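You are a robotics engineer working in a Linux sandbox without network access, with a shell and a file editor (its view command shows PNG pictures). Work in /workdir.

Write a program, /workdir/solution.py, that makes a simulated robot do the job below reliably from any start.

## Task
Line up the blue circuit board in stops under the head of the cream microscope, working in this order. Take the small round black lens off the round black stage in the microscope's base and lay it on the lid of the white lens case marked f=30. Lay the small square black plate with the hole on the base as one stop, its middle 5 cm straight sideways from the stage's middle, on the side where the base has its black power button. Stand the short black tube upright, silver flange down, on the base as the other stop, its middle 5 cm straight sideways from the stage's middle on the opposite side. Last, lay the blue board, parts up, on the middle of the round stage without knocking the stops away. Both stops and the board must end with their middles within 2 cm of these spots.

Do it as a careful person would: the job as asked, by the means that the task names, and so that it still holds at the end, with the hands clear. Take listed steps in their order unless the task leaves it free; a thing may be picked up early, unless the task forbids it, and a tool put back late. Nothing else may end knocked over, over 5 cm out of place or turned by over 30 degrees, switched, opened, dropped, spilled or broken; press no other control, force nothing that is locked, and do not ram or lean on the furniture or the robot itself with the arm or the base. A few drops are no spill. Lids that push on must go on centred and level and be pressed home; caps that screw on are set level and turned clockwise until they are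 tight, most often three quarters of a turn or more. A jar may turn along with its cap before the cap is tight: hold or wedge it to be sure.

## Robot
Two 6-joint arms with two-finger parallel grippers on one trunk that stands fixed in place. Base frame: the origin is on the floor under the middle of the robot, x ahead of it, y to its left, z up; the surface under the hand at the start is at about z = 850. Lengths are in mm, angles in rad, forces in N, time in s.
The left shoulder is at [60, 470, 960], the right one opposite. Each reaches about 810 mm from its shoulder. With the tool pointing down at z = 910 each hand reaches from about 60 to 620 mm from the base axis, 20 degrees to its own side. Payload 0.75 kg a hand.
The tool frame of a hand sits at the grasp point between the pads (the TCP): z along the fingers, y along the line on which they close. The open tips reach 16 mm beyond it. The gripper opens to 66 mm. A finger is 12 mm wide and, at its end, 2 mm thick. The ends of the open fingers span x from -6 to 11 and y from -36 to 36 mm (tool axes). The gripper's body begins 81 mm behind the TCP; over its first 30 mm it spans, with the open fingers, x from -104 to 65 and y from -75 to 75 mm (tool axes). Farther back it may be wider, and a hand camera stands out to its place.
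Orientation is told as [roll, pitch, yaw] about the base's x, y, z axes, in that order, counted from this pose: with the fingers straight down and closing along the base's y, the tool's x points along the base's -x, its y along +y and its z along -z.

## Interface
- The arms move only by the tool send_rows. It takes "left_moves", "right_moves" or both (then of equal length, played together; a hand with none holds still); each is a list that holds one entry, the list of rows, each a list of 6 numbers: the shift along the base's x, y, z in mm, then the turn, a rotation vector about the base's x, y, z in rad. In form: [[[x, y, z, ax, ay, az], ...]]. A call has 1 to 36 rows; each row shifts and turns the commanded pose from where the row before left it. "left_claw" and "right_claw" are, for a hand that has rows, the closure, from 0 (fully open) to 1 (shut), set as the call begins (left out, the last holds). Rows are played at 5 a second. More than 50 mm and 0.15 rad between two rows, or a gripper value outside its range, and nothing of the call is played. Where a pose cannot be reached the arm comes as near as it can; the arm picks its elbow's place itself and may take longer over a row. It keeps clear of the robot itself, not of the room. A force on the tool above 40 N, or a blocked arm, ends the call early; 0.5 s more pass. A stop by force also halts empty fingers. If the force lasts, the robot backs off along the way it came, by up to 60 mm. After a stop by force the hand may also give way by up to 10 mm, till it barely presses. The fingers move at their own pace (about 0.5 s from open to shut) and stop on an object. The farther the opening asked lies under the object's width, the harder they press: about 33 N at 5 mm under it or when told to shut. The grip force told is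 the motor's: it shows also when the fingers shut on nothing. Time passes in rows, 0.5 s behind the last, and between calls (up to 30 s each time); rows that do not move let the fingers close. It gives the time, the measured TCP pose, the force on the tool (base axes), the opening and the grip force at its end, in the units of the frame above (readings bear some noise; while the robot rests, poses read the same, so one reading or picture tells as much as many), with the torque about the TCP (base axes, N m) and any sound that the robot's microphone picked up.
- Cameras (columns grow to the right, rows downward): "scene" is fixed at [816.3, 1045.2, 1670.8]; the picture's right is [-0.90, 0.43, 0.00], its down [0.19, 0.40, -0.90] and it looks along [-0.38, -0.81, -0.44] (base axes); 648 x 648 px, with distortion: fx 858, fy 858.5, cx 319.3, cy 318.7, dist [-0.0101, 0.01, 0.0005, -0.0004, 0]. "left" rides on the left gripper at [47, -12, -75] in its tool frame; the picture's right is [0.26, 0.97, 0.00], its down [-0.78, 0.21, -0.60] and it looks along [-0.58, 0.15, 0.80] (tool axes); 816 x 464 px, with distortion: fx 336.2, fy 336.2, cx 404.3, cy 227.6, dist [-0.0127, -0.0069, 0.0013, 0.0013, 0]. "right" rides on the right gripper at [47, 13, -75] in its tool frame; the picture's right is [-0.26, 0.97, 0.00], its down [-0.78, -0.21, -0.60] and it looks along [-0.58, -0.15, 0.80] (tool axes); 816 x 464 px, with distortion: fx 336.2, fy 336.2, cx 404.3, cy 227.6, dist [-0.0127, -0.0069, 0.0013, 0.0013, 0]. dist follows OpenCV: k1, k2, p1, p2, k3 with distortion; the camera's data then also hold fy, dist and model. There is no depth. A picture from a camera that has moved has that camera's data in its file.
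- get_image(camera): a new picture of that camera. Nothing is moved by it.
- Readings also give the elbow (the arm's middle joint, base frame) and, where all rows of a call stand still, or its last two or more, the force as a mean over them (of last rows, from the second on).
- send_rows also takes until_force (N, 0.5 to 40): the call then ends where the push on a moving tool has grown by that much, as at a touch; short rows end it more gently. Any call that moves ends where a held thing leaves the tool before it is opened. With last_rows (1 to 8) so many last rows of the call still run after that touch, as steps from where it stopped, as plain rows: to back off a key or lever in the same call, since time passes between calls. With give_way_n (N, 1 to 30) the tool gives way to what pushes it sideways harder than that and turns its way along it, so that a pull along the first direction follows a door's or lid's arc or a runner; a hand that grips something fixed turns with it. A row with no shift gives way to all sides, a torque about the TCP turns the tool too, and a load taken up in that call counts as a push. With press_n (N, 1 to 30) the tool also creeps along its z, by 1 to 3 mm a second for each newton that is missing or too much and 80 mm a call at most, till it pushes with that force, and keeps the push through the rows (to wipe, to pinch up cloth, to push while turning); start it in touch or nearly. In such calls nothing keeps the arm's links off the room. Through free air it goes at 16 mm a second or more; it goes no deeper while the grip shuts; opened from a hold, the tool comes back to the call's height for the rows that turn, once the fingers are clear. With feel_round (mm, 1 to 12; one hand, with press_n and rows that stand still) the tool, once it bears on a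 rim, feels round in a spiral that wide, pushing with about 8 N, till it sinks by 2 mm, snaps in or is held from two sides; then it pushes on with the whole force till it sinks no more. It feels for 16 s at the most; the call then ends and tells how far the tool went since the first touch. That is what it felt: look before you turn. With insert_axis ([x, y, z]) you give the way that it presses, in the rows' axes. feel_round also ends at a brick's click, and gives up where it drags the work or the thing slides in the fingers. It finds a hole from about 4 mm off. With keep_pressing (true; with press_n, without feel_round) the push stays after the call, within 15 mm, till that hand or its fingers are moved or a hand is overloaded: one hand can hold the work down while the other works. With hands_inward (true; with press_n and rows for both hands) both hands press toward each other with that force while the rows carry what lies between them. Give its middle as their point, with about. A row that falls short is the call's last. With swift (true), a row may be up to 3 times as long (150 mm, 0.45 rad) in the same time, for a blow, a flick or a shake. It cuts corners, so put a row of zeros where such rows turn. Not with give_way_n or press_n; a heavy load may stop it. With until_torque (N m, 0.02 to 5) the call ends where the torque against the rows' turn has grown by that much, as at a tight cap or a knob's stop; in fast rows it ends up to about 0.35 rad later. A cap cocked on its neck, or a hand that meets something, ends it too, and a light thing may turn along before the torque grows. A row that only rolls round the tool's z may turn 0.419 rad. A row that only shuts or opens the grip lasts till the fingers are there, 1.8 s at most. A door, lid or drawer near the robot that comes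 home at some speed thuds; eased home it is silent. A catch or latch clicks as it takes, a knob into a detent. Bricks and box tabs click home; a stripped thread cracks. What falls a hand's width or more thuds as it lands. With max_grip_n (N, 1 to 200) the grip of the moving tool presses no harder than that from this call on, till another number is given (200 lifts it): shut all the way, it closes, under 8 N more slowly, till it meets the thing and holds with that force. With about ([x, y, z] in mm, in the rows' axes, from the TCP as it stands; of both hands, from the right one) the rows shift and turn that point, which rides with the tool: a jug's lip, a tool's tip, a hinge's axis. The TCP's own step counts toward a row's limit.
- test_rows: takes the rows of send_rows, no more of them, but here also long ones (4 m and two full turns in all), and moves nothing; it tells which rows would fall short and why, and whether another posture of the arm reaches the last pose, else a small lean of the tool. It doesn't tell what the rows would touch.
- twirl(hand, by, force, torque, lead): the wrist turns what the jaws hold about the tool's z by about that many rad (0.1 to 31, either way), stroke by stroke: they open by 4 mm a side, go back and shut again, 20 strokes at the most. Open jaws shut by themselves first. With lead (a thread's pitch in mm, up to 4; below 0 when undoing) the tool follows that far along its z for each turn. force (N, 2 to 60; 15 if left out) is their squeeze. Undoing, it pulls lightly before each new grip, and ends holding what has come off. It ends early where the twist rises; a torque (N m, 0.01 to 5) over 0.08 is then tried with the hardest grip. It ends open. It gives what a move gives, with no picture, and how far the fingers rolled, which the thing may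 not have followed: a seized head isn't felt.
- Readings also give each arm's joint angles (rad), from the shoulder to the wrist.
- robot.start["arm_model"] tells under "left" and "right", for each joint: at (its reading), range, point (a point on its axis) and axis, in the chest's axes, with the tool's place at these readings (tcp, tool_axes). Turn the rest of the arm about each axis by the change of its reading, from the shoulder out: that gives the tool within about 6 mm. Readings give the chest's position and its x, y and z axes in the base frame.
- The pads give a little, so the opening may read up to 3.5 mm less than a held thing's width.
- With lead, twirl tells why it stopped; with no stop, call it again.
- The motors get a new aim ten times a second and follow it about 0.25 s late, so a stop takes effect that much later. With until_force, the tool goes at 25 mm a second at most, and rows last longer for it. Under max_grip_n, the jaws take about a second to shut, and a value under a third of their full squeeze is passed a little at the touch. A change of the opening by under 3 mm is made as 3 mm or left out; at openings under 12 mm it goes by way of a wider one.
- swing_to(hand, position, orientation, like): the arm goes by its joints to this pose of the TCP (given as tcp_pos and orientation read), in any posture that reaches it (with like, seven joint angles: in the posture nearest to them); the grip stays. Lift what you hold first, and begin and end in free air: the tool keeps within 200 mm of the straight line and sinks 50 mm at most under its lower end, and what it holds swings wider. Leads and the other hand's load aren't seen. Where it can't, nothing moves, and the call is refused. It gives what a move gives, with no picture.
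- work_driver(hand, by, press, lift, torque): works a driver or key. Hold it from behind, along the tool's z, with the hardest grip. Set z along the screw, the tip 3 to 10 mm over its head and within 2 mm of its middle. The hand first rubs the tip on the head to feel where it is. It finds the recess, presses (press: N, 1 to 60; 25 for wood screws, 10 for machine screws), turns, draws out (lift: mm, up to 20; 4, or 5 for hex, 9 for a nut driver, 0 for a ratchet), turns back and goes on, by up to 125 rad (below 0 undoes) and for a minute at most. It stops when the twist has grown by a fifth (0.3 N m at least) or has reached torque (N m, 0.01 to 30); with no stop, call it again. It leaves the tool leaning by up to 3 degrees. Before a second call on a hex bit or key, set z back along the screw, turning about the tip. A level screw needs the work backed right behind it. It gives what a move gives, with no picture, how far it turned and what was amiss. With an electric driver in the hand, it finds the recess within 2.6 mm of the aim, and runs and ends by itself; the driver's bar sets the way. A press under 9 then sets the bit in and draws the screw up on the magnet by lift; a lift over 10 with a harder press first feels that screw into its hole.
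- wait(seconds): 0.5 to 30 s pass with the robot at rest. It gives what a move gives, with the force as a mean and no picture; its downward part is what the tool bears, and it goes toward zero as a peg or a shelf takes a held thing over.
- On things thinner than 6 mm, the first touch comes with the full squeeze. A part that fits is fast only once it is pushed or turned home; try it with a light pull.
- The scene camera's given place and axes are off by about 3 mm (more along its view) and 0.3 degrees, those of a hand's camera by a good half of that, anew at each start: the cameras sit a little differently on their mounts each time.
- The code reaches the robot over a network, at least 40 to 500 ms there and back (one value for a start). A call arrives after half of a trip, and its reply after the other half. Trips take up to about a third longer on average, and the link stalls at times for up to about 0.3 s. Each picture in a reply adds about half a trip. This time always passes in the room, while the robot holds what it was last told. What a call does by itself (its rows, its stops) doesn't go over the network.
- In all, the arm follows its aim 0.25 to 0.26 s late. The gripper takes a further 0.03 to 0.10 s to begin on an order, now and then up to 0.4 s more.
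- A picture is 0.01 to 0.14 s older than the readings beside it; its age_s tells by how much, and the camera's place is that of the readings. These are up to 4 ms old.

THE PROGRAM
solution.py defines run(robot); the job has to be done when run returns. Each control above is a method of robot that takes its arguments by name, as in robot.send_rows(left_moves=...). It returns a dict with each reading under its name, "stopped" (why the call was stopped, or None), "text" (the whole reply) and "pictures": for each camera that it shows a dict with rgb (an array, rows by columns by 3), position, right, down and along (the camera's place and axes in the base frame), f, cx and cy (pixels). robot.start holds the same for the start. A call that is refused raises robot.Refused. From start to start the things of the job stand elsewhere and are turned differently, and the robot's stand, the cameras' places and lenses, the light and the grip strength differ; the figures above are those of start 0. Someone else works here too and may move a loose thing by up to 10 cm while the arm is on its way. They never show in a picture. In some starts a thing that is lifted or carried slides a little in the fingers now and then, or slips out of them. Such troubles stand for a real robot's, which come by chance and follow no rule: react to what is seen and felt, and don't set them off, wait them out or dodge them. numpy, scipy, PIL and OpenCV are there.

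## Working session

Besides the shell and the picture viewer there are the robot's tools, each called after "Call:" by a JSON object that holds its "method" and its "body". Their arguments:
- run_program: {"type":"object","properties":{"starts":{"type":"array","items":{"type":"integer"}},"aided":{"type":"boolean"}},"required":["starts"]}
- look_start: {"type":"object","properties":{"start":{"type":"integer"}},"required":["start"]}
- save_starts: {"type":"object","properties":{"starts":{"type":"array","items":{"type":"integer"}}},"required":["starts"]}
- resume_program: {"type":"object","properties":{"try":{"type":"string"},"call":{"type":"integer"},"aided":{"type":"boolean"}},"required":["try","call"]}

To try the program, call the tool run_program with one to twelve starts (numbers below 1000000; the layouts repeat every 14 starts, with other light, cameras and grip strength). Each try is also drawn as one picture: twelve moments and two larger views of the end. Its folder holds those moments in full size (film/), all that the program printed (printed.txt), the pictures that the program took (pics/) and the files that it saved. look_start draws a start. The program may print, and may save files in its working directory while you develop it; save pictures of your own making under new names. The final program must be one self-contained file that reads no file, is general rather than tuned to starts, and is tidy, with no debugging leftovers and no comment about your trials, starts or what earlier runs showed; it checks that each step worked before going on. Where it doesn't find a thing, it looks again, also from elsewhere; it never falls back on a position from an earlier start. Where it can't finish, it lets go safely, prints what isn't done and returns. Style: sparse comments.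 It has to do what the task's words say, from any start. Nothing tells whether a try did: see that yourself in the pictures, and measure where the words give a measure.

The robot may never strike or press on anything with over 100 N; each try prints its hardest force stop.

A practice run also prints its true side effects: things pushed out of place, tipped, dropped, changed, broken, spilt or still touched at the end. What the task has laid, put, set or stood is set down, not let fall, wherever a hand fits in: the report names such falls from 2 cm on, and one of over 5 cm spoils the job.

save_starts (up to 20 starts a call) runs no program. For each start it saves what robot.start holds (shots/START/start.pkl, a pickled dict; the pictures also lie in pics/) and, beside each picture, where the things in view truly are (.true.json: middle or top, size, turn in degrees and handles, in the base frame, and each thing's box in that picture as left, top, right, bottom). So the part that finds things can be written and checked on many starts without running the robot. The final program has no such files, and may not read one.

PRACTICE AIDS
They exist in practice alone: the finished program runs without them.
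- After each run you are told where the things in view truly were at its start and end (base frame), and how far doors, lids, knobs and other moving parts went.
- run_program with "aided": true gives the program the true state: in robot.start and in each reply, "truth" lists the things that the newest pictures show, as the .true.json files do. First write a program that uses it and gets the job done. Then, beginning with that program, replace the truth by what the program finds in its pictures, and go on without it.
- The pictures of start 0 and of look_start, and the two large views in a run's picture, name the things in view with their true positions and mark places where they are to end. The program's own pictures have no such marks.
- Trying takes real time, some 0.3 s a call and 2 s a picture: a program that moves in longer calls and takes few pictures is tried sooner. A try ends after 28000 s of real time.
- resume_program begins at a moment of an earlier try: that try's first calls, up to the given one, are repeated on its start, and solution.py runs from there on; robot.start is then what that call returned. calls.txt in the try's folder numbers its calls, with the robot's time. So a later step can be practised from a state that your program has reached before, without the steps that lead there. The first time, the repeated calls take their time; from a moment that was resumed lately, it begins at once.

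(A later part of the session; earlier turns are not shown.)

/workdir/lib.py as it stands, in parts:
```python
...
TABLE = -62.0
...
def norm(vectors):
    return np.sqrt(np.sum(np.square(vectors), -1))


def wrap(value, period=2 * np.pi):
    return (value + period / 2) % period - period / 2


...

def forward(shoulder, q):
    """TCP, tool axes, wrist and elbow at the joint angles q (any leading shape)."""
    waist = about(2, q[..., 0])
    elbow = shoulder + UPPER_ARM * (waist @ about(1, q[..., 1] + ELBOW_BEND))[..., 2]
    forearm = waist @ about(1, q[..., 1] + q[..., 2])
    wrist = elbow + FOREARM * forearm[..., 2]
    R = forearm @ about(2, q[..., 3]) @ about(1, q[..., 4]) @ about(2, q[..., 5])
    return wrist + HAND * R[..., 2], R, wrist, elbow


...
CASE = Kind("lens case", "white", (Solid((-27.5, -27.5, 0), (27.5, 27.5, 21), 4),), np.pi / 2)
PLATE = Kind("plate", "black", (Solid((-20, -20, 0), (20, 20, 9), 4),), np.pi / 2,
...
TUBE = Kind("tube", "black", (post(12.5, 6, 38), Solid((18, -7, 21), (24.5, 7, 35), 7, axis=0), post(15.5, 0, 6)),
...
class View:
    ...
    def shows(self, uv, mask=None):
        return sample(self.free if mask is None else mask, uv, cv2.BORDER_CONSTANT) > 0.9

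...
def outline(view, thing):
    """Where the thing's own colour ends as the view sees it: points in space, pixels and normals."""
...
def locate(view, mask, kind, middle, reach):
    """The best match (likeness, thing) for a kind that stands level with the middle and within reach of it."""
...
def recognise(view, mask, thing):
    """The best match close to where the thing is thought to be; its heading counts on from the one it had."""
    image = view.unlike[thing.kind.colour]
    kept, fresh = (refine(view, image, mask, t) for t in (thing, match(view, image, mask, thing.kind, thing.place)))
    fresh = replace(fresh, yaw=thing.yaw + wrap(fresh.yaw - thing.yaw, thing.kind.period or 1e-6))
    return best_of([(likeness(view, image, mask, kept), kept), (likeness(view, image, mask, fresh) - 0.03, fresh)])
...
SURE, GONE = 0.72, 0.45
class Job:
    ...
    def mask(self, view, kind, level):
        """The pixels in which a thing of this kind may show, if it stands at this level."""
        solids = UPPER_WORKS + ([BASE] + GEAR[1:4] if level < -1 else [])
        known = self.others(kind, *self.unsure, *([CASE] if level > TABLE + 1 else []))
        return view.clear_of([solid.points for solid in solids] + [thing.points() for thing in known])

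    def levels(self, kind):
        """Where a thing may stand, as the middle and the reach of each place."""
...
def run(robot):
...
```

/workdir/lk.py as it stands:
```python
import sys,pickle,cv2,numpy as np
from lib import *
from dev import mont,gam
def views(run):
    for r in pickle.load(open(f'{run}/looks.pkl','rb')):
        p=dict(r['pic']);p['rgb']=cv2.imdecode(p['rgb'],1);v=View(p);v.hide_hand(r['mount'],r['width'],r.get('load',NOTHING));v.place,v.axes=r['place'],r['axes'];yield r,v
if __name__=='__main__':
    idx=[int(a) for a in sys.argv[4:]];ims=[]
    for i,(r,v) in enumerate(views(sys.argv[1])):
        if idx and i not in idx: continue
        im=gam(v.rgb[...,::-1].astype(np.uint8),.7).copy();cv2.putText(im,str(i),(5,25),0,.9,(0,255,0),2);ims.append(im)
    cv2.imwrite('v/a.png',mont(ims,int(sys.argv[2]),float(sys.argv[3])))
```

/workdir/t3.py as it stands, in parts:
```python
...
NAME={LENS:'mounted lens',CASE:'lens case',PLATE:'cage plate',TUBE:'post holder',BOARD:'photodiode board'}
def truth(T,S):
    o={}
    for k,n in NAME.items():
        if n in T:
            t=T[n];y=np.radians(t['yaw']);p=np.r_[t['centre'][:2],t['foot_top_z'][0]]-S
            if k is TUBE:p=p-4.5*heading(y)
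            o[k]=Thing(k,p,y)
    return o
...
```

```bash
cd /workdir && for s in 17 23; do grep -B7 -A1 'not where it was' runs/012_start$s/events.txt | grep -E 'look|PLAN' | cut -c1-170; done; cat > t4.py <<'E'
"""perception on logged looks: local check at the true pose, and global search"""
from lk import *
from t3 import truth,NAME
import glob,collections
from multiprocessing import Pool
np.set_printoptions(precision=1,suppress=True,linewidth=200)
def stuff(run):
    T={}
    for i,(r,v) in enumerate(views(run)):
        tr={n:t for n,t in r['truth'].items()};T.update(truth(tr,np.array(r['stage']['top'])))
        j=Job.__new__(Job);p=forward(r['shoulder'],r['joints'])[0]
        j.things={k:t for k,t in T.items() if min(abs(t.place[2]-z) for z in(0,TABLE,TABLE+21))<1.5 and not(len(r['load']) and k is not CASE and norm(t.place-p)<45) and tr.get(NAME[k],{}).get('tilt',0)<10};j.unsure=set()
        yield i,r,v,j
def one(run):
    out=[]
    for i,r,v,j in stuff(run):
        for k,t in j.things.items():
            m=j.mask(v,k,t.place[2]);shown=v.shows(outline(v,t)[1],m).mean();d=norm(t.place-v.place)
            if shown>.5 and d<400 and NAME[k] in r['truth']:
                s,f=recognise(v,m,t);out.append(('true',run[5:],i,k.name,s,shown,d,norm(f.place-t.place),np.degrees(wrap(f.yaw-t.yaw,k.period or 1e-6))))
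        if i%2==0 or len(sys.argv)>2:
          things=j.things;j.unsure={LENS,PLATE,TUBE,BOARD}|({CASE} if i%4==0 or CASE not in things else set())
          for k in j.unsure:
            for mid,reach in j.levels(k):
                s,f=locate(v,j.mask(v,k,mid[2]),k,mid,reach)
                if f is not None:
                    t=things.get(k);e=norm(f.place-t.place) if t else 999;on=min([(norm((o.place-f.place)[:2]),kk.name) for kk,o in things.items()],default=(999,''))
                    out.append(('found' if e<6 else 'false',run[5:],i,k.name,s,f.place,on[1] if on[0]<45 else '',e,np.degrees(wrap(f.yaw-t.yaw,k.period or 1e-6)) if t else 0))
    return out
if __name__=='__main__':
    runs=[r for a in sys.argv[1].split(',') for r in sorted(glob.glob('runs/'+a))];O=sum(Pool(2).map(one,runs),[]);pickle.dump(O,open('v/t4.pkl','wb'))
    for k in NAME:
        a=[o for o in O if o[0]=='true' and o[3]==k.name];s=np.array([o[4] for o in a if o[5]>.85]);f=sorted([o for o in O if o[0]=='false' and o[3]==k.name],key=lambda o:-o[4]);g=[o for o in O if o[0]=='found' and o[3]==k.name and o[4]>SURE]
        print(k.name,len(s),'true pct',np.percentile(s,[0,2,10,50]).round(2).tolist(),'partly',np.percentile([o[4] for o in a if o[5]<=.85],[0,10,50]).round(2).tolist(),'err>4:',sum(o[7]>4 and o[4]>SURE for o in a),'yaw>10:',sum(abs(o[8])>10 and o[4]>SURE for o in a),'| found',len(g),'badyaw',sum(abs(o[8])>12 for o in g),'false>SURE',sum(o[4]>SURE for o in f))
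        print('   low:',' '.join(f'{o[1][1:]}#{o[2]}:{o[4]:.2f}'.replace('start','') for o in sorted([o for o in a if o[5]>.85],key=lambda o:o[4])[:5]))
        print('   false:',' '.join(f'{o[1][1:]}#{o[2]}:{o[4]:.2f}{o[5].astype(int)}{o[6]}'.replace('start','') for o in f[:5]))
E
export OMP_NUM_THREADS=1 OPENBLAS_NUM_THREADS=1; time python3 t4.py '009*,010*'
```

```text
PLAN board right m12.0 tilt 30 az 114>115 [-146.2 -222.2  -62. ] > [ -60. -170.  -62.]
 look 53 call 207 r cam [-151. -239.   98.] grid  w 66.0 | oard0.4 | unsure  btn0.0
 look 54 call 210 r cam [-159. -223.   55.] grid  w 34.1 | CHEAT miss board | unsure  btn0.0
PLAN board right m11.0 tilt 30 az 124>125 [-148.7 -224.7  -62. ] > [ -60. -170.  -62.]
 look 29 call 113 r cam [-151. -238.   98.] grid  w 66.0 | oard1.0 | unsure  btn1.3
 look 30 call 116 r cam [-162. -222.   56.] grid  w 33.2 | oard!! [-149. -225.  -62.] e[ 0.9 -0.2  0. ] y179 | unsure  btn1.3
lens 112 true pct [0.61, 0.64, 0.79, 0.98] partly [0.67, 0.68, 0.9] err>4: 2 yaw>10: 0 | found 50 badyaw 0 false>SURE 37
   low: 09_7#8:0.61 10_12#6:0.62 10_9#7:0.63 10_2#6:0.67 10_8#2:0.68
   false: 10_3#8:1.00[-39 171 -62]lens case 10_8#12:1.00[-191  -77  -62]tube 10_9#32:1.00[-118  206  -62]lens case 10_8#16:1.00[  1 -47   0]tube 10_11#0:0.99[11 -5  0]lens
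lens case 36 true pct [0.48, 0.57, 0.66, 1.0] partly [0.36, 0.44, 0.83] err>4: 4 yaw>10: 0 | found 20 badyaw 0 false>SURE 1
   low: 10_6#20:0.48 10_2#24:0.60 09_1#19:0.61 10_12#9:0.63 10_4#2:0.69
   false: 10_2#4:0.75[-214 -266  -62]board 10_12#4:0.71[-204 -206  -62]board 10_13#20:0.69[ -75 -214  -62]board 10_12#20:0.67[-258 -293  -62] 10_8#0:0.66[-148 -261  -62]board
plate 128 true pct [0.78, 0.8, 0.87, 0.94] partly [0.76, 0.81, 0.92] err>4: 1 yaw>10: 0 | found 86 badyaw 0 false>SURE 1
   low: 09_10#7:0.78 10_3#14:0.79 10_12#10:0.80 10_2#10:0.81 10_11#5:0.82
   false: 10_11#0:0.98[-165   12  -62]plate 10_8#16:0.54[-128 -251  -62]board 09_1#16:0.53[-233  254  -62]lens 10_4#2:0.50[ 74 101   0] 10_11#22:0.48[ 0 42  0]plate
tube 91 true pct [0.59, 0.65, 0.76, 0.87] partly [0.44, 0.64, 0.85] err>4: 0 yaw>10: 5 | found 61 badyaw 6 false>SURE 2
   low: 09_7#21:0.59 09_7#17:0.62 10_11#18:0.65 09_7#18:0.68 10_6#14:0.71
   false: 10_11#0:0.92[-234   34  -62]tube 10_9#4:0.84[-180 -158  -62]tube 10_11#4:0.70[-76  63   0]lens 09_1#16:0.69[-217  240  -62]lens 10_9#4:0.67[ 8 34  0]lens
board 47 true pct [0.5, 0.51, 0.88, 1.0] partly [0.27, 0.61, 0.91] err>4: 1 yaw>10: 0 | found 51 badyaw 48 false>SURE 1
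   low: 09_1#1:0.50 09_7#21:0.51 09_10#15:0.71 09_10#29:0.88 10_8#22:0.88
   false: 10_11#4:0.76[-236  136  -62]lens case 10_6#26:0.71[-65 -69   0] 10_4#0:0.71[-61 249 -62]lens case 09_0#16:0.71[-28 189 -62]lens case 10_3#12:0.69[-77  80   0]
real	1m55.119s
user	3m24.759s
sys	0m1.840s
```

```bash
cd /workdir && ls && wc -l src/*.py && cat mk.sh res.sh && cat src/a_base.py src/c_room.py
```

```text
dev.py
ev.py
exp1.py
f1.py
f2.py
fake.py
g0.py
g1.py
hook.py
k1.py
k2.py
k3.py
k4.py
k5.py
k6.py
kin0.py
lib.py
lk.py
m1.py
m2.py
m3.py
m4.py
m5.py
m6.py
m7.py
m8.py
mk.sh
mont.py
old
p1.py
p2.py
p3.py
p4.py
pics
probe_common.py
res.sh
runs
shots
solution.py
src
start0
t1.py
t2.py
t3.py
t4.py
tab.py
v
vis0.py
  107 src/a_base.py
   85 src/b_kin.py
   64 src/c_room.py
   96 src/d_view.py
  118 src/e_fit.py
  125 src/f_find.py
   70 src/g_cal.py
  167 src/h_arm.py
  314 src/i_plan.py
  393 src/j_job.py
 1539 total
#!/bin/sh
cd /workdir && cat src/*.py > lib.py
case "$1" in
 dev) cat lib.py hook.py > solution.py;;
 cheat) cat lib.py hook.py | sed 's/^CHEAT = False/CHEAT = True/' > solution.py;;
 final) cp lib.py solution.py;;
esac
#!/bin/sh
# res.sh MODE RUN CALL
cd /workdir && ./mk.sh $1 && python3 -c "
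import base64
s=open('solution.py').read().replace('STATE = None','STATE = %r'%base64.b64encode(open('runs/$2/state_$3.pkl','rb').read())).replace('FIRST = 0','FIRST = $3 + 3')
open('solution.py','w').write(s)"
"""Lines up the circuit board between two stops on the microscope's stage.

Lengths are in mm. The working frame has the base's axes and its origin in the middle of the stage.
The holes of the optical table tell where a hand's camera truly is: that corrects the arm's
readings and places the things, whose outlines are fitted to the pictures.
"""
from dataclasses import dataclass, replace
from itertools import product

import cv2
import numpy as np
from scipy.ndimage import gaussian_filter1d
from scipy.optimize import least_squares
from scipy.sparse.csgraph import dijkstra
from scipy.spatial import cKDTree
from scipy.spatial.transform import Rotation

TABLE = -62.0
STAGE_HEIGHT = 850.0 - TABLE
STAGE_RADIUS = 44.0
HOLE_PITCH = 25.0
OPEN = 66.0
GRIP_FORCE = 9.0
UP = np.array([0.0, 0.0, 1.0])
NOTHING = np.zeros((0, 3))


class Trouble(Exception):
    """A step did not work; it may be tried again."""


# ---------------------------------------------------------------- geometry

def rotation(vector):
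    return cv2.Rodrigues(np.asarray(vector, float))[0]


def rotvec(R):
    return Rotation.from_matrix(R).as_rotvec()


def about(axis, angle):
    angle = np.asarray(angle, float)
    i, j = (axis + 1) % 3, (axis + 2) % 3
    R = np.zeros(angle.shape + (3, 3))
    R[..., axis, axis] = 1
    R[..., i, i] = R[..., j, j] = np.cos(angle)
    R[..., j, i] = np.sin(angle)
    R[..., i, j] = -np.sin(angle)
    return R


def back(R):
    return np.swapaxes(R, -1, -2)


def squared_up(R):
    u, _, vt = np.linalg.svd(R)
    return u @ vt


def norm(vectors):
    return np.sqrt(np.sum(np.square(vectors), -1))


def wrap(value, period=2 * np.pi):
    return (value + period / 2) % period - period / 2


def heading(angle):
    return about(2, angle)[..., 0]


def lattice(*axes):
    return np.array(list(product(*axes)), float)


class Solid:
    """A box whose edges along one axis are rounded; with the full radius, a cylinder."""

    def __init__(self, lo, hi, radius=0.0, axis=2):
        self.middle, self.half = np.add(hi, lo) / 2, np.subtract(hi, lo) / 2
        self.radius, self.axis = radius, axis
        a = np.radians(np.arange(0, 91, 18)) if radius else np.zeros(1)
        half = np.roll(self.half, 2 - axis)
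        corner = np.c_[half[:2] + radius * (np.c_[np.cos(a), np.sin(a)] - 1), np.full(len(a), half[2])]
        points = (lattice(*[(1, -1)] * 3)[:, None] * corner).reshape(-1, 3)
        self.points = np.unique(np.roll(points, axis - 2, 1).round(3), axis=0) + self.middle

    def gap(self, points):
        u, v, w = (np.abs(points[..., k % 3] - self.middle[k % 3]) - self.half[k % 3]
                   for k in range(self.axis + 1, self.axis + 4))
        return corner_gap(corner_gap(u + self.radius, v + self.radius) - self.radius, w)


def corner_gap(a, b):
    return np.sqrt(np.maximum(a, 0) ** 2 + np.maximum(b, 0) ** 2) + np.minimum(np.maximum(a, b), 0)


def post(radius, bottom, top, x=0.0, y=0.0):
    return Solid((x - radius, y - radius, bottom), (x + radius, y + radius, top), radius)


def gap_to(solids, points):
    return np.min([solid.gap(points) for solid in solids], 0)


# ---------------------------------------------------------------- the bench and the things

BASE = Solid((-102, -95, -80), (160, 95, 0))
FLOOR = [BASE, Solid((-2000, -2000, -500), (2000, 2000, TABLE))]
UPPER_WORKS = [post(23, 113, 170), Solid((-27, -37, 157), (100, 37, 253)), Solid((30, -52, 175), (70, 52, 220)),
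               Solid((102, -48, 0), (155, 48, 272)), Solid((-40, -47, 240), (30, 47, 295)),
               Solid((-75, -52, 275), (-10, 52, 355))]
GEAR = [Solid((-108, -85, -50), (-100, 85, -18)), Solid((36, 100, -80), (125, 320, -32)),
        Solid((120, 100, -80), (400, 420, 10)), Solid((10, -400, -80), (70, -240, -44)),
        Solid((-35, -850, -80), (300, -495, 150)), Solid((190, -2000, 60), (600, 2000, 900))]
BENCH = Solid((-290, -900, -80), (130, 480, 80))


@dataclass(frozen=True, eq=False)
class Kind:
    name: str
    colour: str
    solids: tuple
    period: float
    grip_x: float = 0.0
    grip_width: float = 0.0
    tip_gap: float = 0.0
    opening: float = OPEN
    hole: float = 0.0
    coloured: int = 1

    @property
    def height(self):
        return max(solid.points[:, 2].max() for solid in self.solids)


LENS = Kind("lens", "black", (post(14.5, 0, 13),), 0, grip_width=29, tip_gap=5, opening=52)
CASE = Kind("lens case", "white", (Solid((-27.5, -27.5, 0), (27.5, 27.5, 21), 4),), np.pi / 2)
PLATE = Kind("plate", "black", (Solid((-20, -20, 0), (20, 20, 9), 4),), np.pi / 2,
             grip_width=40, tip_gap=4, opening=60, hole=11.5)
TUBE = Kind("tube", "black", (post(12.5, 6, 38), Solid((18, -7, 21), (24.5, 7, 35), 7, axis=0), post(15.5, 0, 6)),
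            2 * np.pi, grip_width=25, tip_gap=14, opening=58, coloured=2)
BOARD = Kind("board", "blue", (Solid((-35, -22.5, 0), (35, 22.5, 2)), post(6, 2, 15, x=25), post(4.5, 2, 8, x=-25)),
             2 * np.pi, grip_x=25, grip_width=12, tip_gap=7, opening=34)
STAGE = Kind("stage", "black", (post(STAGE_RADIUS, 0, 0),), 0)


@dataclass(frozen=True, eq=False)
class Thing:
    """A thing where it is: the middle of its foot, its heading, and how far it is pitched over."""
    kind: Kind
    place: np.ndarray
    yaw: float = 0.0
    pitch: float = 0.0

    @property
    def axes(self):
        return about(2, self.yaw) @ about(1, self.pitch)

    def world(self, points):
        return np.asarray(points) @ self.axes.T + self.place

    def points(self):
        return self.world(np.vstack([solid.points for solid in self.kind.solids]))

    def gap(self, points):
        return gap_to(self.kind.solids, (points - self.place) @ self.axes)
```

```bash
cd /workdir && cat src/d_view.py src/e_fit.py src/f_find.py
```

```text
# ---------------------------------------------------------------- pictures

def sample(image, uv, outside=cv2.BORDER_REPLICATE):
    uv = np.asarray(uv, np.float32)
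    flat = cv2.remap(image, uv.reshape(-1, uv.shape[-2], 2), None, cv2.INTER_LINEAR, borderMode=outside)
    return flat.reshape(uv.shape[:-1] + image.shape[2:])


class View:
    """A picture with its camera, and a mask of the pixels that nothing known hides."""

    def __init__(self, picture):
        self.rgb = np.asarray(picture["rgb"], np.float32)
        self.shade = np.log(self.rgb.mean(2) + 8)
        red, _, blue = np.moveaxis(np.log(cv2.GaussianBlur(self.rgb, (0, 0), 0.8) + 8), 2, 0)
        self.unlike = {"black": self.shade / 0.7, "blue": (red - blue) / 0.35, "white": (1.4 * red - 2 * blue) / 0.35}
        self.place = np.array(picture["position"], float) - STAGE_HEIGHT * UP
        self.axes = squared_up(np.array([picture[k] for k in ("right", "down", "along")], float).T)
        self.focus = np.array([picture["f"], picture.get("fy", picture["f"])], float)
        self.centre = np.array([picture["cx"], picture["cy"]], float)
        self.distortion = np.array(picture.get("dist", np.zeros(5)), float)
        self.free = np.ones(self.shade.shape, np.float32)

    def pixels(self, local):
        z = np.maximum(local[..., 2], 1e-3)
        x, y = local[..., 0] / z, local[..., 1] / z
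        k1, k2, p1, p2, k3 = self.distortion
        r = np.minimum(x * x + y * y, 2.5)
        g = 1 + r * (k1 + r * (k2 + r * k3))
        a, b = np.clip(x, -1.6, 1.6), np.clip(y, -1.6, 1.6)
        u = x * g + 2 * p1 * a * b + p2 * (r + 2 * a * a)
        v = y * g + p1 * (r + 2 * b * b) + 2 * p2 * a * b
        return np.clip(np.stack([u, v], -1) * self.focus + self.centre, -2e4, 2e4)

    def project(self, points):
        return self.pixels((points - self.place) @ self.axes)

    def hide(self, mask, local, margin):
        """Clears from the mask the convex body with these corners (camera axes)."""
        front, behind = local[local[:, 2] > 8], local[local[:, 2] <= 8]
        if len(front):
            cut = (front[:, None, 2:] - 8) / (front[:, None, 2:] - behind[:, 2:])
            crossings = (front[:, None] + cut * (behind - front[:, None])).reshape(-1, 3)
            hull = cv2.convexHull(self.pixels(np.vstack([front, crossings])).round().astype(np.int32))
            cv2.fillConvexPoly(mask, hull, 0)
            cv2.polylines(mask, [hull], True, 0, 2 * margin + 1)

    def hide_hand(self, mount, width, load=NOTHING):
        place, axes = mount
        for body in (*finger_points(width), load):
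            self.hide(self.free, (body - place) @ axes, 5)
        for s in (1, -1):
            carriage = lattice((-24, 21), s * (width / 2 + np.array([5, 32])), (-46, -70))
            self.hide(self.free, (carriage - place) @ axes, 5)

    def clear_of(self, bodies):
        mask = self.free.copy()
        for points in bodies:
            self.hide(mask, (points - self.place) @ self.axes, 2)
        return mask

    def shows(self, uv, mask=None):
        return sample(self.free if mask is None else mask, uv, cv2.BORDER_CONSTANT) > 0.9

    def plan(self, xs, ys, z):
        """The pixels of a level plane's points."""
        X, Y = np.meshgrid(xs, ys, indexing="ij")
        return self.project(np.stack([X, Y, np.full(X.shape, z)], -1))


def peaks(image, size, least):
    i, j = np.nonzero((image == cv2.dilate(image, np.ones((size, size), np.uint8))) & (image > least))
    order = np.argsort(-image[i, j])
    return i[order], j[order]


def spot_stage(view, xs, ys):
    """Places with a dark disc of the stage's size on a light ground, as (score, place), the best first."""
    step, pad = xs[1] - xs[0], int(75 / (xs[1] - xs[0]))
    uv = view.plan(*(a[0] + step * np.arange(-pad, len(a) + pad) for a in (xs, ys)), 0.0)
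    flat, seen = cv2.GaussianBlur(sample(view.shade, uv), (0, 0), 0.8), view.shows(uv)
    light, dark = np.where(seen, flat, 0), np.where(seen, flat, 9)

    def at(image, radius, angle):
        i, j = (pad + radius / step * heading(angle)[:2]).round().astype(int)
        return image[i:i + len(xs), j:j + len(ys)]

    score = np.zeros((len(xs), len(ys)), np.float32)
    for a in np.arange(32) * np.pi / 16:
        near, far = at(light, 50, a), at(light, 72, a)
        rim, inner = at(dark, 38, a), at(dark, 27, a)
        contrast = np.minimum(near, far) - np.maximum(rim, inner) - np.abs(near - far) - 0.5 * np.abs(rim - inner)
        score += np.clip(contrast / 0.6, 0, 1) / 32
    return [(score[i, j], np.array([xs[i], ys[j], 0.0])) for i, j in zip(*peaks(score, 21, 0.2))]


def find_edges(view, image, uv, normals, reach, blur=1.0):
    """Where the image rises most steeply along each normal, and by how much."""
    steps = np.arange(-reach - 3 * blur, reach + 3 * blur + 0.1, 0.25)
    profile = sample(image, uv[:, None] + steps[:, None] * normals[:, None])
    slope = gaussian_filter1d(profile, 4 * blur, axis=1, order=1) * 10 * blur
    best = np.argmax(slope * (np.abs(steps) <= reach) * (1 - 0.3 * (steps / reach) ** 2), 1)
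    return uv + steps[best, None] * normals, slope[np.arange(len(uv)), best]


def fit_fingers(view, side, width):
    """The camera's place in tool axes, from the edges of the open fingers; None if they do not stand out."""
    place, axes = camera_mount(side)
    outline = np.array([[16.79, 18.76, -25], [9.06, -0.29, 15.58], [-0.44, -0.89, 13.89], [-14.52, 3.02, -25]])
    at = np.r_[np.linspace(0.1, 0.95, 14), 1.3, 1.5, 1.7, np.linspace(2.08, 2.9, 14)]
    one, ahead = (np.stack([np.interp(t, range(4), c) for c in (outline + [0, width / 2, 0]).T], 1) for t in (at, at + 0.01))
    points, ahead = (np.vstack([a, a * [1, -1, 1]]) for a in (one, ahead))
    image, shift = view.rgb.mean(2) ** 0.7, np.zeros(3)

    def pixels(shift, points=points):
        return view.pixels((points - place - shift) @ axes)

    for reach in (22, 10, 5, 3):
        along = pixels(shift, ahead) - pixels(shift)
        normals = along[:, ::-1] * [-1, 1] / norm(along)[:, None] * np.repeat([1, -1], len(at))[:, None]
        edges, rise = find_edges(view, image, pixels(shift), normals, reach)
        fit = least_squares(lambda s: np.r_[(rise > 3) * np.sum((pixels(s) - edges) * normals, 1), s / 5],
                            shift, loss="cauchy", f_scale=0.7)
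        shift = fit.x
    agree = ((rise > 3) & (np.abs(fit.fun[:-3]) < 1.2)).reshape(2, -1)
    return place + shift if min(agree[:, :14].mean(1).min(), agree[:, 17:].mean(1).min()) > 0.4 else None


def find_holes(view):
    """The table's holes, where the view as it stands would place them."""
    height = view.place[2] - TABLE
    middle, half = view.place + view.axes[:, 2] * height, np.clip(1.3 * height, 160, 300)
    xs, ys = (np.arange(c - half, c + half) for c in middle[:2])
    uv = view.plan(xs, ys, TABLE)
    flat = sample(view.shade, uv)
    core = cv2.GaussianBlur(flat, (0, 0), 1.5)
    rim = np.min([np.roll(core, (7 * heading(a)[:2]).round().astype(int), (0, 1)) for a in np.arange(10) * np.pi / 5], 0)
    seen = cv2.erode(view.shows(uv).astype(np.uint8), np.ones((9, 9), np.uint8), borderValue=0)
    blob = cv2.GaussianBlur(flat, (0, 0), 4) - core
    i, j = peaks(blob, 9, 0)
    keep = (rim[i, j] - core[i, j] > 0.1) & (seen[i, j] > 0)
    i, j = i[keep], j[keep]

    def vertex(before, after):
        return (after - before) / (2 * (2 * blob[i, j] - before - after) + 1e-9)

    return np.c_[xs[i] + vertex(blob[i - 1, j], blob[i + 1, j]), ys[j] + vertex(blob[i, j - 1], blob[i, j + 1])]


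def number_holes(holes):
    """The largest patch of neighbouring holes: their indices, and their rows and columns."""
    tree = cKDTree(holes)
    steps = np.array([(1, 0), (0, 1), (-1, 0), (0, -1)])
    gaps, near = tree.query(holes[:, None] + HOLE_PITCH * steps)
    best, used = {}, set()
    for seed in np.argsort(gaps.sum(1))[:40]:
        if seed in used or np.sort(gaps[seed])[2] > 8:
            continue
        sides = [k if gaps[seed, k] < gaps[seed, k + 2] else k + 2 for k in (0, 1)]
        basis = {seed: np.array([(holes[near[seed, k]] - holes[seed]) * steps[k].sum() for k in sides])}
        number, queue = {seed: np.zeros(2)}, [seed]
        for a in queue:
            miss, found = tree.query(holes[a] + steps @ basis[a])
            for k, b in enumerate(found):
                if miss[k] < 3.5 and b not in number:
                    number[b], basis[b] = number[a] + steps[k], basis[a].copy()
                    basis[b][k % 2] = (basis[a][k % 2] + (holes[b] - holes[a]) * steps[k].sum()) / 2
                    queue.append(b)
        used |= set(number)
        best = max(best, number, key=len)
    return np.array(list(best), int), np.array(list(best.values()))


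@dataclass
class GridFit:
    """A camera's axes and height, its place counted from some hole, and the covariance of the six."""
    axes: np.ndarray
    place: np.ndarray
    spread: np.ndarray


def fit_grid(view):
    """Turns and shifts the camera until the table's holes lie on a square grid."""
    holes = find_holes(view)
    if len(holes) < 12:
        return None
    which, number = number_holes(holes)
    if len(which) < 10 or np.ptp(number, axis=0).min() < 2:
        return None
    rays = (np.c_[holes, np.full(len(holes), TABLE)] - view.place) @ view.axes
    axes, place = view.axes, view.place - np.r_[np.mean(holes[which] - HOLE_PITCH * number, 0), 0]

    def landed(change):
        d, o = rays @ (rotation(change[3:]) @ axes).T, place + change[:3]
        return o[:2] + d[:, :2] * (TABLE - o[2]) / np.minimum(d[:, 2:], -1e-3)

    for n in range(12):
        at = landed(np.zeros(6))
        if n >= 5:
            which = np.nonzero(norm(wrap(at, HOLE_PITCH)) < 3)[0]
            number = np.round(at[which] / HOLE_PITCH)
            if len(which) < 10:
                return None
        miss = at[which] - HOLE_PITCH * number
        weight = np.repeat(1 / np.sqrt(1 + norm(miss) ** 2 / (16 if n < 3 else 1.5)), 2)
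        J = np.stack([(landed(1e-4 * e) - at)[which].ravel() / 1e-4 * weight for e in np.eye(6)], 1)
        change = np.linalg.lstsq(J, -miss.ravel() * weight, rcond=None)[0]
        axes, place = rotation(change[3:]) @ axes, place + change[:3]
    rms = np.sqrt(np.mean(miss ** 2))
    if rms > 1.0 or norm(rotvec(axes @ view.axes.T)) > 0.2 or abs(place[2] - view.place[2]) > 35:
        return None
    return GridFit(axes, place, np.linalg.pinv(J.T @ J) * (2 * max(rms, 0.4)) ** 2)


def hull_of(view, points):
    """The corners of a convex body's outline, in space and in the picture."""
    uv = view.project(points).astype(np.float32)
    order = cv2.convexHull(uv, returnPoints=False)[:, 0]
    return points[order], uv[order]


def depth_inside(uv, hull):
    sides = np.roll(hull, -1, 0) - hull
    inward = sides[:, ::-1] * [-1, 1] / np.maximum(norm(sides), 1e-6)[:, None]
    return np.sum((uv[:, None] - hull) * inward, -1).min(1)


def trace(view, corners, hull):
    """Points 3 mm apart along an outline, with their pixels and the outward normals there."""
    closed, sides = np.vstack([corners, corners[:1]]), np.roll(hull, -1, 0) - hull
    run = np.r_[0, np.cumsum(norm(sides))]
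    spacing = 3 * view.focus[0] / norm(corners.mean(0) - view.place)
    at = np.arange(spacing / 2, max(run[-1], spacing), spacing)
    side = np.minimum(np.searchsorted(run, at) - 1, len(sides) - 1)
    points = np.stack([np.interp(at, run, c) for c in closed.T], 1)
    return points, view.project(points), sides[side, ::-1] * [1, -1] / np.maximum(norm(sides[side]), 1e-6)[:, None]


def outline(view, thing):
    """Where the thing's own colour ends as the view sees it: points in space, pixels and normals."""
    kind = thing.kind
    hulls = [hull_of(view, thing.world(solid.points)) for solid in kind.solids[:kind.coloured]]
    rims = [hull_of(view, thing.world(post(kind.hole, z, z).points)) for z in (0, kind.height) if kind.hole]
    parts = []
    for shapes, sign in ((hulls, 1), (rims, -1)):
        for shape in shapes:
            points, uv, normals = trace(view, *shape)
            keep = np.ones(len(uv), bool)
            for other in shapes:
                if other is not shape:
                    keep &= sign * depth_inside(uv, other[1]) < (-0.5 if sign > 0 else 0.5)
            parts.append((points[keep], uv[keep], sign * normals[keep]))
    points, uv, normals = (np.concatenate(a) for a in zip(*parts))
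    return (points, uv, normals) if len(uv) else (thing.place[None], np.full((1, 2), -1e3), np.eye(1, 2))


def edge_support(view, image, mask, uv, normals, span):
    """How well each outline point parts the thing's colour from its ground (-0.5 to 1), and whether it shows."""
    outer, inner = uv + span * normals, uv - span * normals
    seen = view.shows(outer, mask) & view.shows(inner, mask)
    return np.clip(sample(image, outer) - sample(image, inner), -0.5, 1) * seen, seen


def blobs(view, image, mask, kind, middle, reach):
    """Places near the middle where a patch of the kind's size has its colour, the most marked first."""
    size = np.sqrt(np.prod(kind.solids[0].half[:2]))
    xs, ys = (np.arange(c - reach - 2 * size, c + reach + 2 * size, 3.0) for c in middle[:2])
    uv = view.plan(xs, ys, middle[2] + kind.solids[0].middle[2])
    flat, seen = sample(image, uv), view.shows(uv, mask).astype(np.float32)
    (inner, share), (outer, all_share) = ((cv2.GaussianBlur(flat * seen, (0, 0), s), cv2.GaussianBlur(seen, (0, 0), s))
                                          for s in (size / 5, size / 2))
    contrast = np.where(share > 0.4, outer / (all_share + 1e-6) - inner / (share + 1e-6), 0)
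    places = np.array([(xs[i], ys[j], middle[2]) for i, j in zip(*peaks(contrast, 7, 0.12))]).reshape(-1, 3)
    return places[(norm(places - middle) < reach + 8) & (BENCH.gap(places) < 25)]


def match(view, image, mask, kind, near):
    """The place and heading at which the outline has the most support, by trying those round a guess."""
    scale = view.focus[0] / norm(near - view.place)
    shifts = lattice(*[np.arange(-15, 16, 3.0)] * 2, [0])
    moved = view.project(near + shifts + kind.solids[0].middle) - view.project(near + kind.solids[0].middle)
    best = -np.inf, None
    for yaw in np.arange(0, max(kind.period, 0.1), np.pi / 12):
        _, uv, normals = outline(view, Thing(kind, near, yaw))
        support, seen = edge_support(view, image, mask, uv + moved[:, None], normals, max(3 * scale, 2))
        total = (support - 0.4 * seen).sum(1)
        if total.max() > best[0]:
            best = total.max(), Thing(kind, near + shifts[total.argmax()], yaw)
    return best[1]


def refine(view, image, mask, thing):
    scale = view.focus[0] / norm(thing.place - view.place)
    for reach in (5, 3, 2):
        points, uv, normals = outline(view, thing)
        edges, rise = find_edges(view, image, uv, normals, max(reach * scale, 1.5))
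        weight = np.clip(rise, 0, 1) * edge_support(view, image, mask, uv, normals, 2)[1]
        lever = points - thing.place

        def misfit(change):
            moved = view.project(thing.place + [change[0], change[1], 0] + lever @ about(2, change[2]).T)
            return np.r_[weight * np.sum((moved - edges) * normals, 1) / scale, change / [20, 20, 0.5]]

        dx, dy, turn = least_squares(misfit, np.zeros(3), loss="cauchy", f_scale=0.7).x
        thing = replace(thing, place=thing.place + [dx, dy, 0], yaw=thing.yaw + turn * bool(thing.kind.period))
    return thing


def likeness(view, image, mask, thing):
    """From 0 to 1: how surely the picture shows the thing there."""
    scale = view.focus[0] / norm(thing.place - view.place)
    _, uv, normals = outline(view, thing)
    support, seen = edge_support(view, image, mask, uv, normals, max(1.5 * scale, 1.8))
    if seen.mean() < 0.4:
        return 0.0
    spread = np.linalg.eigvalsh(normals[seen].T @ normals[seen] / len(normals))[0]
    return support[seen].mean() * min(1, 0.6 + 0.5 * seen.mean()) * min(1, spread / 0.15)


def best_of(options):
    return max(options, key=lambda option: option[0], default=(0.0, None))


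def locate(view, mask, kind, middle, reach):
    """The best match (likeness, thing) for a kind that stands level with the middle and within reach of it."""
    image = view.unlike[kind.colour]
    guesses = list(blobs(view, image, mask, kind, middle, reach)[:3 if reach < 150 else 6])
    if reach < 100:
        guesses = [middle] + [guess for guess in guesses if norm(guess - middle) > 9]
    found = [refine(view, image, mask, match(view, image, mask, kind, guess)) for guess in guesses]
    return best_of((likeness(view, image, mask, thing), thing) for thing in found if norm(thing.place - middle) < reach)


def recognise(view, mask, thing):
    """The best match close to where the thing is thought to be; its heading counts on from the one it had."""
    image = view.unlike[thing.kind.colour]
    kept, fresh = (refine(view, image, mask, t) for t in (thing, match(view, image, mask, thing.kind, thing.place)))
    fresh = replace(fresh, yaw=thing.yaw + wrap(fresh.yaw - thing.yaw, thing.kind.period or 1e-6))
    return best_of([(likeness(view, image, mask, kept), kept), (likeness(view, image, mask, fresh) - 0.03, fresh)])
```

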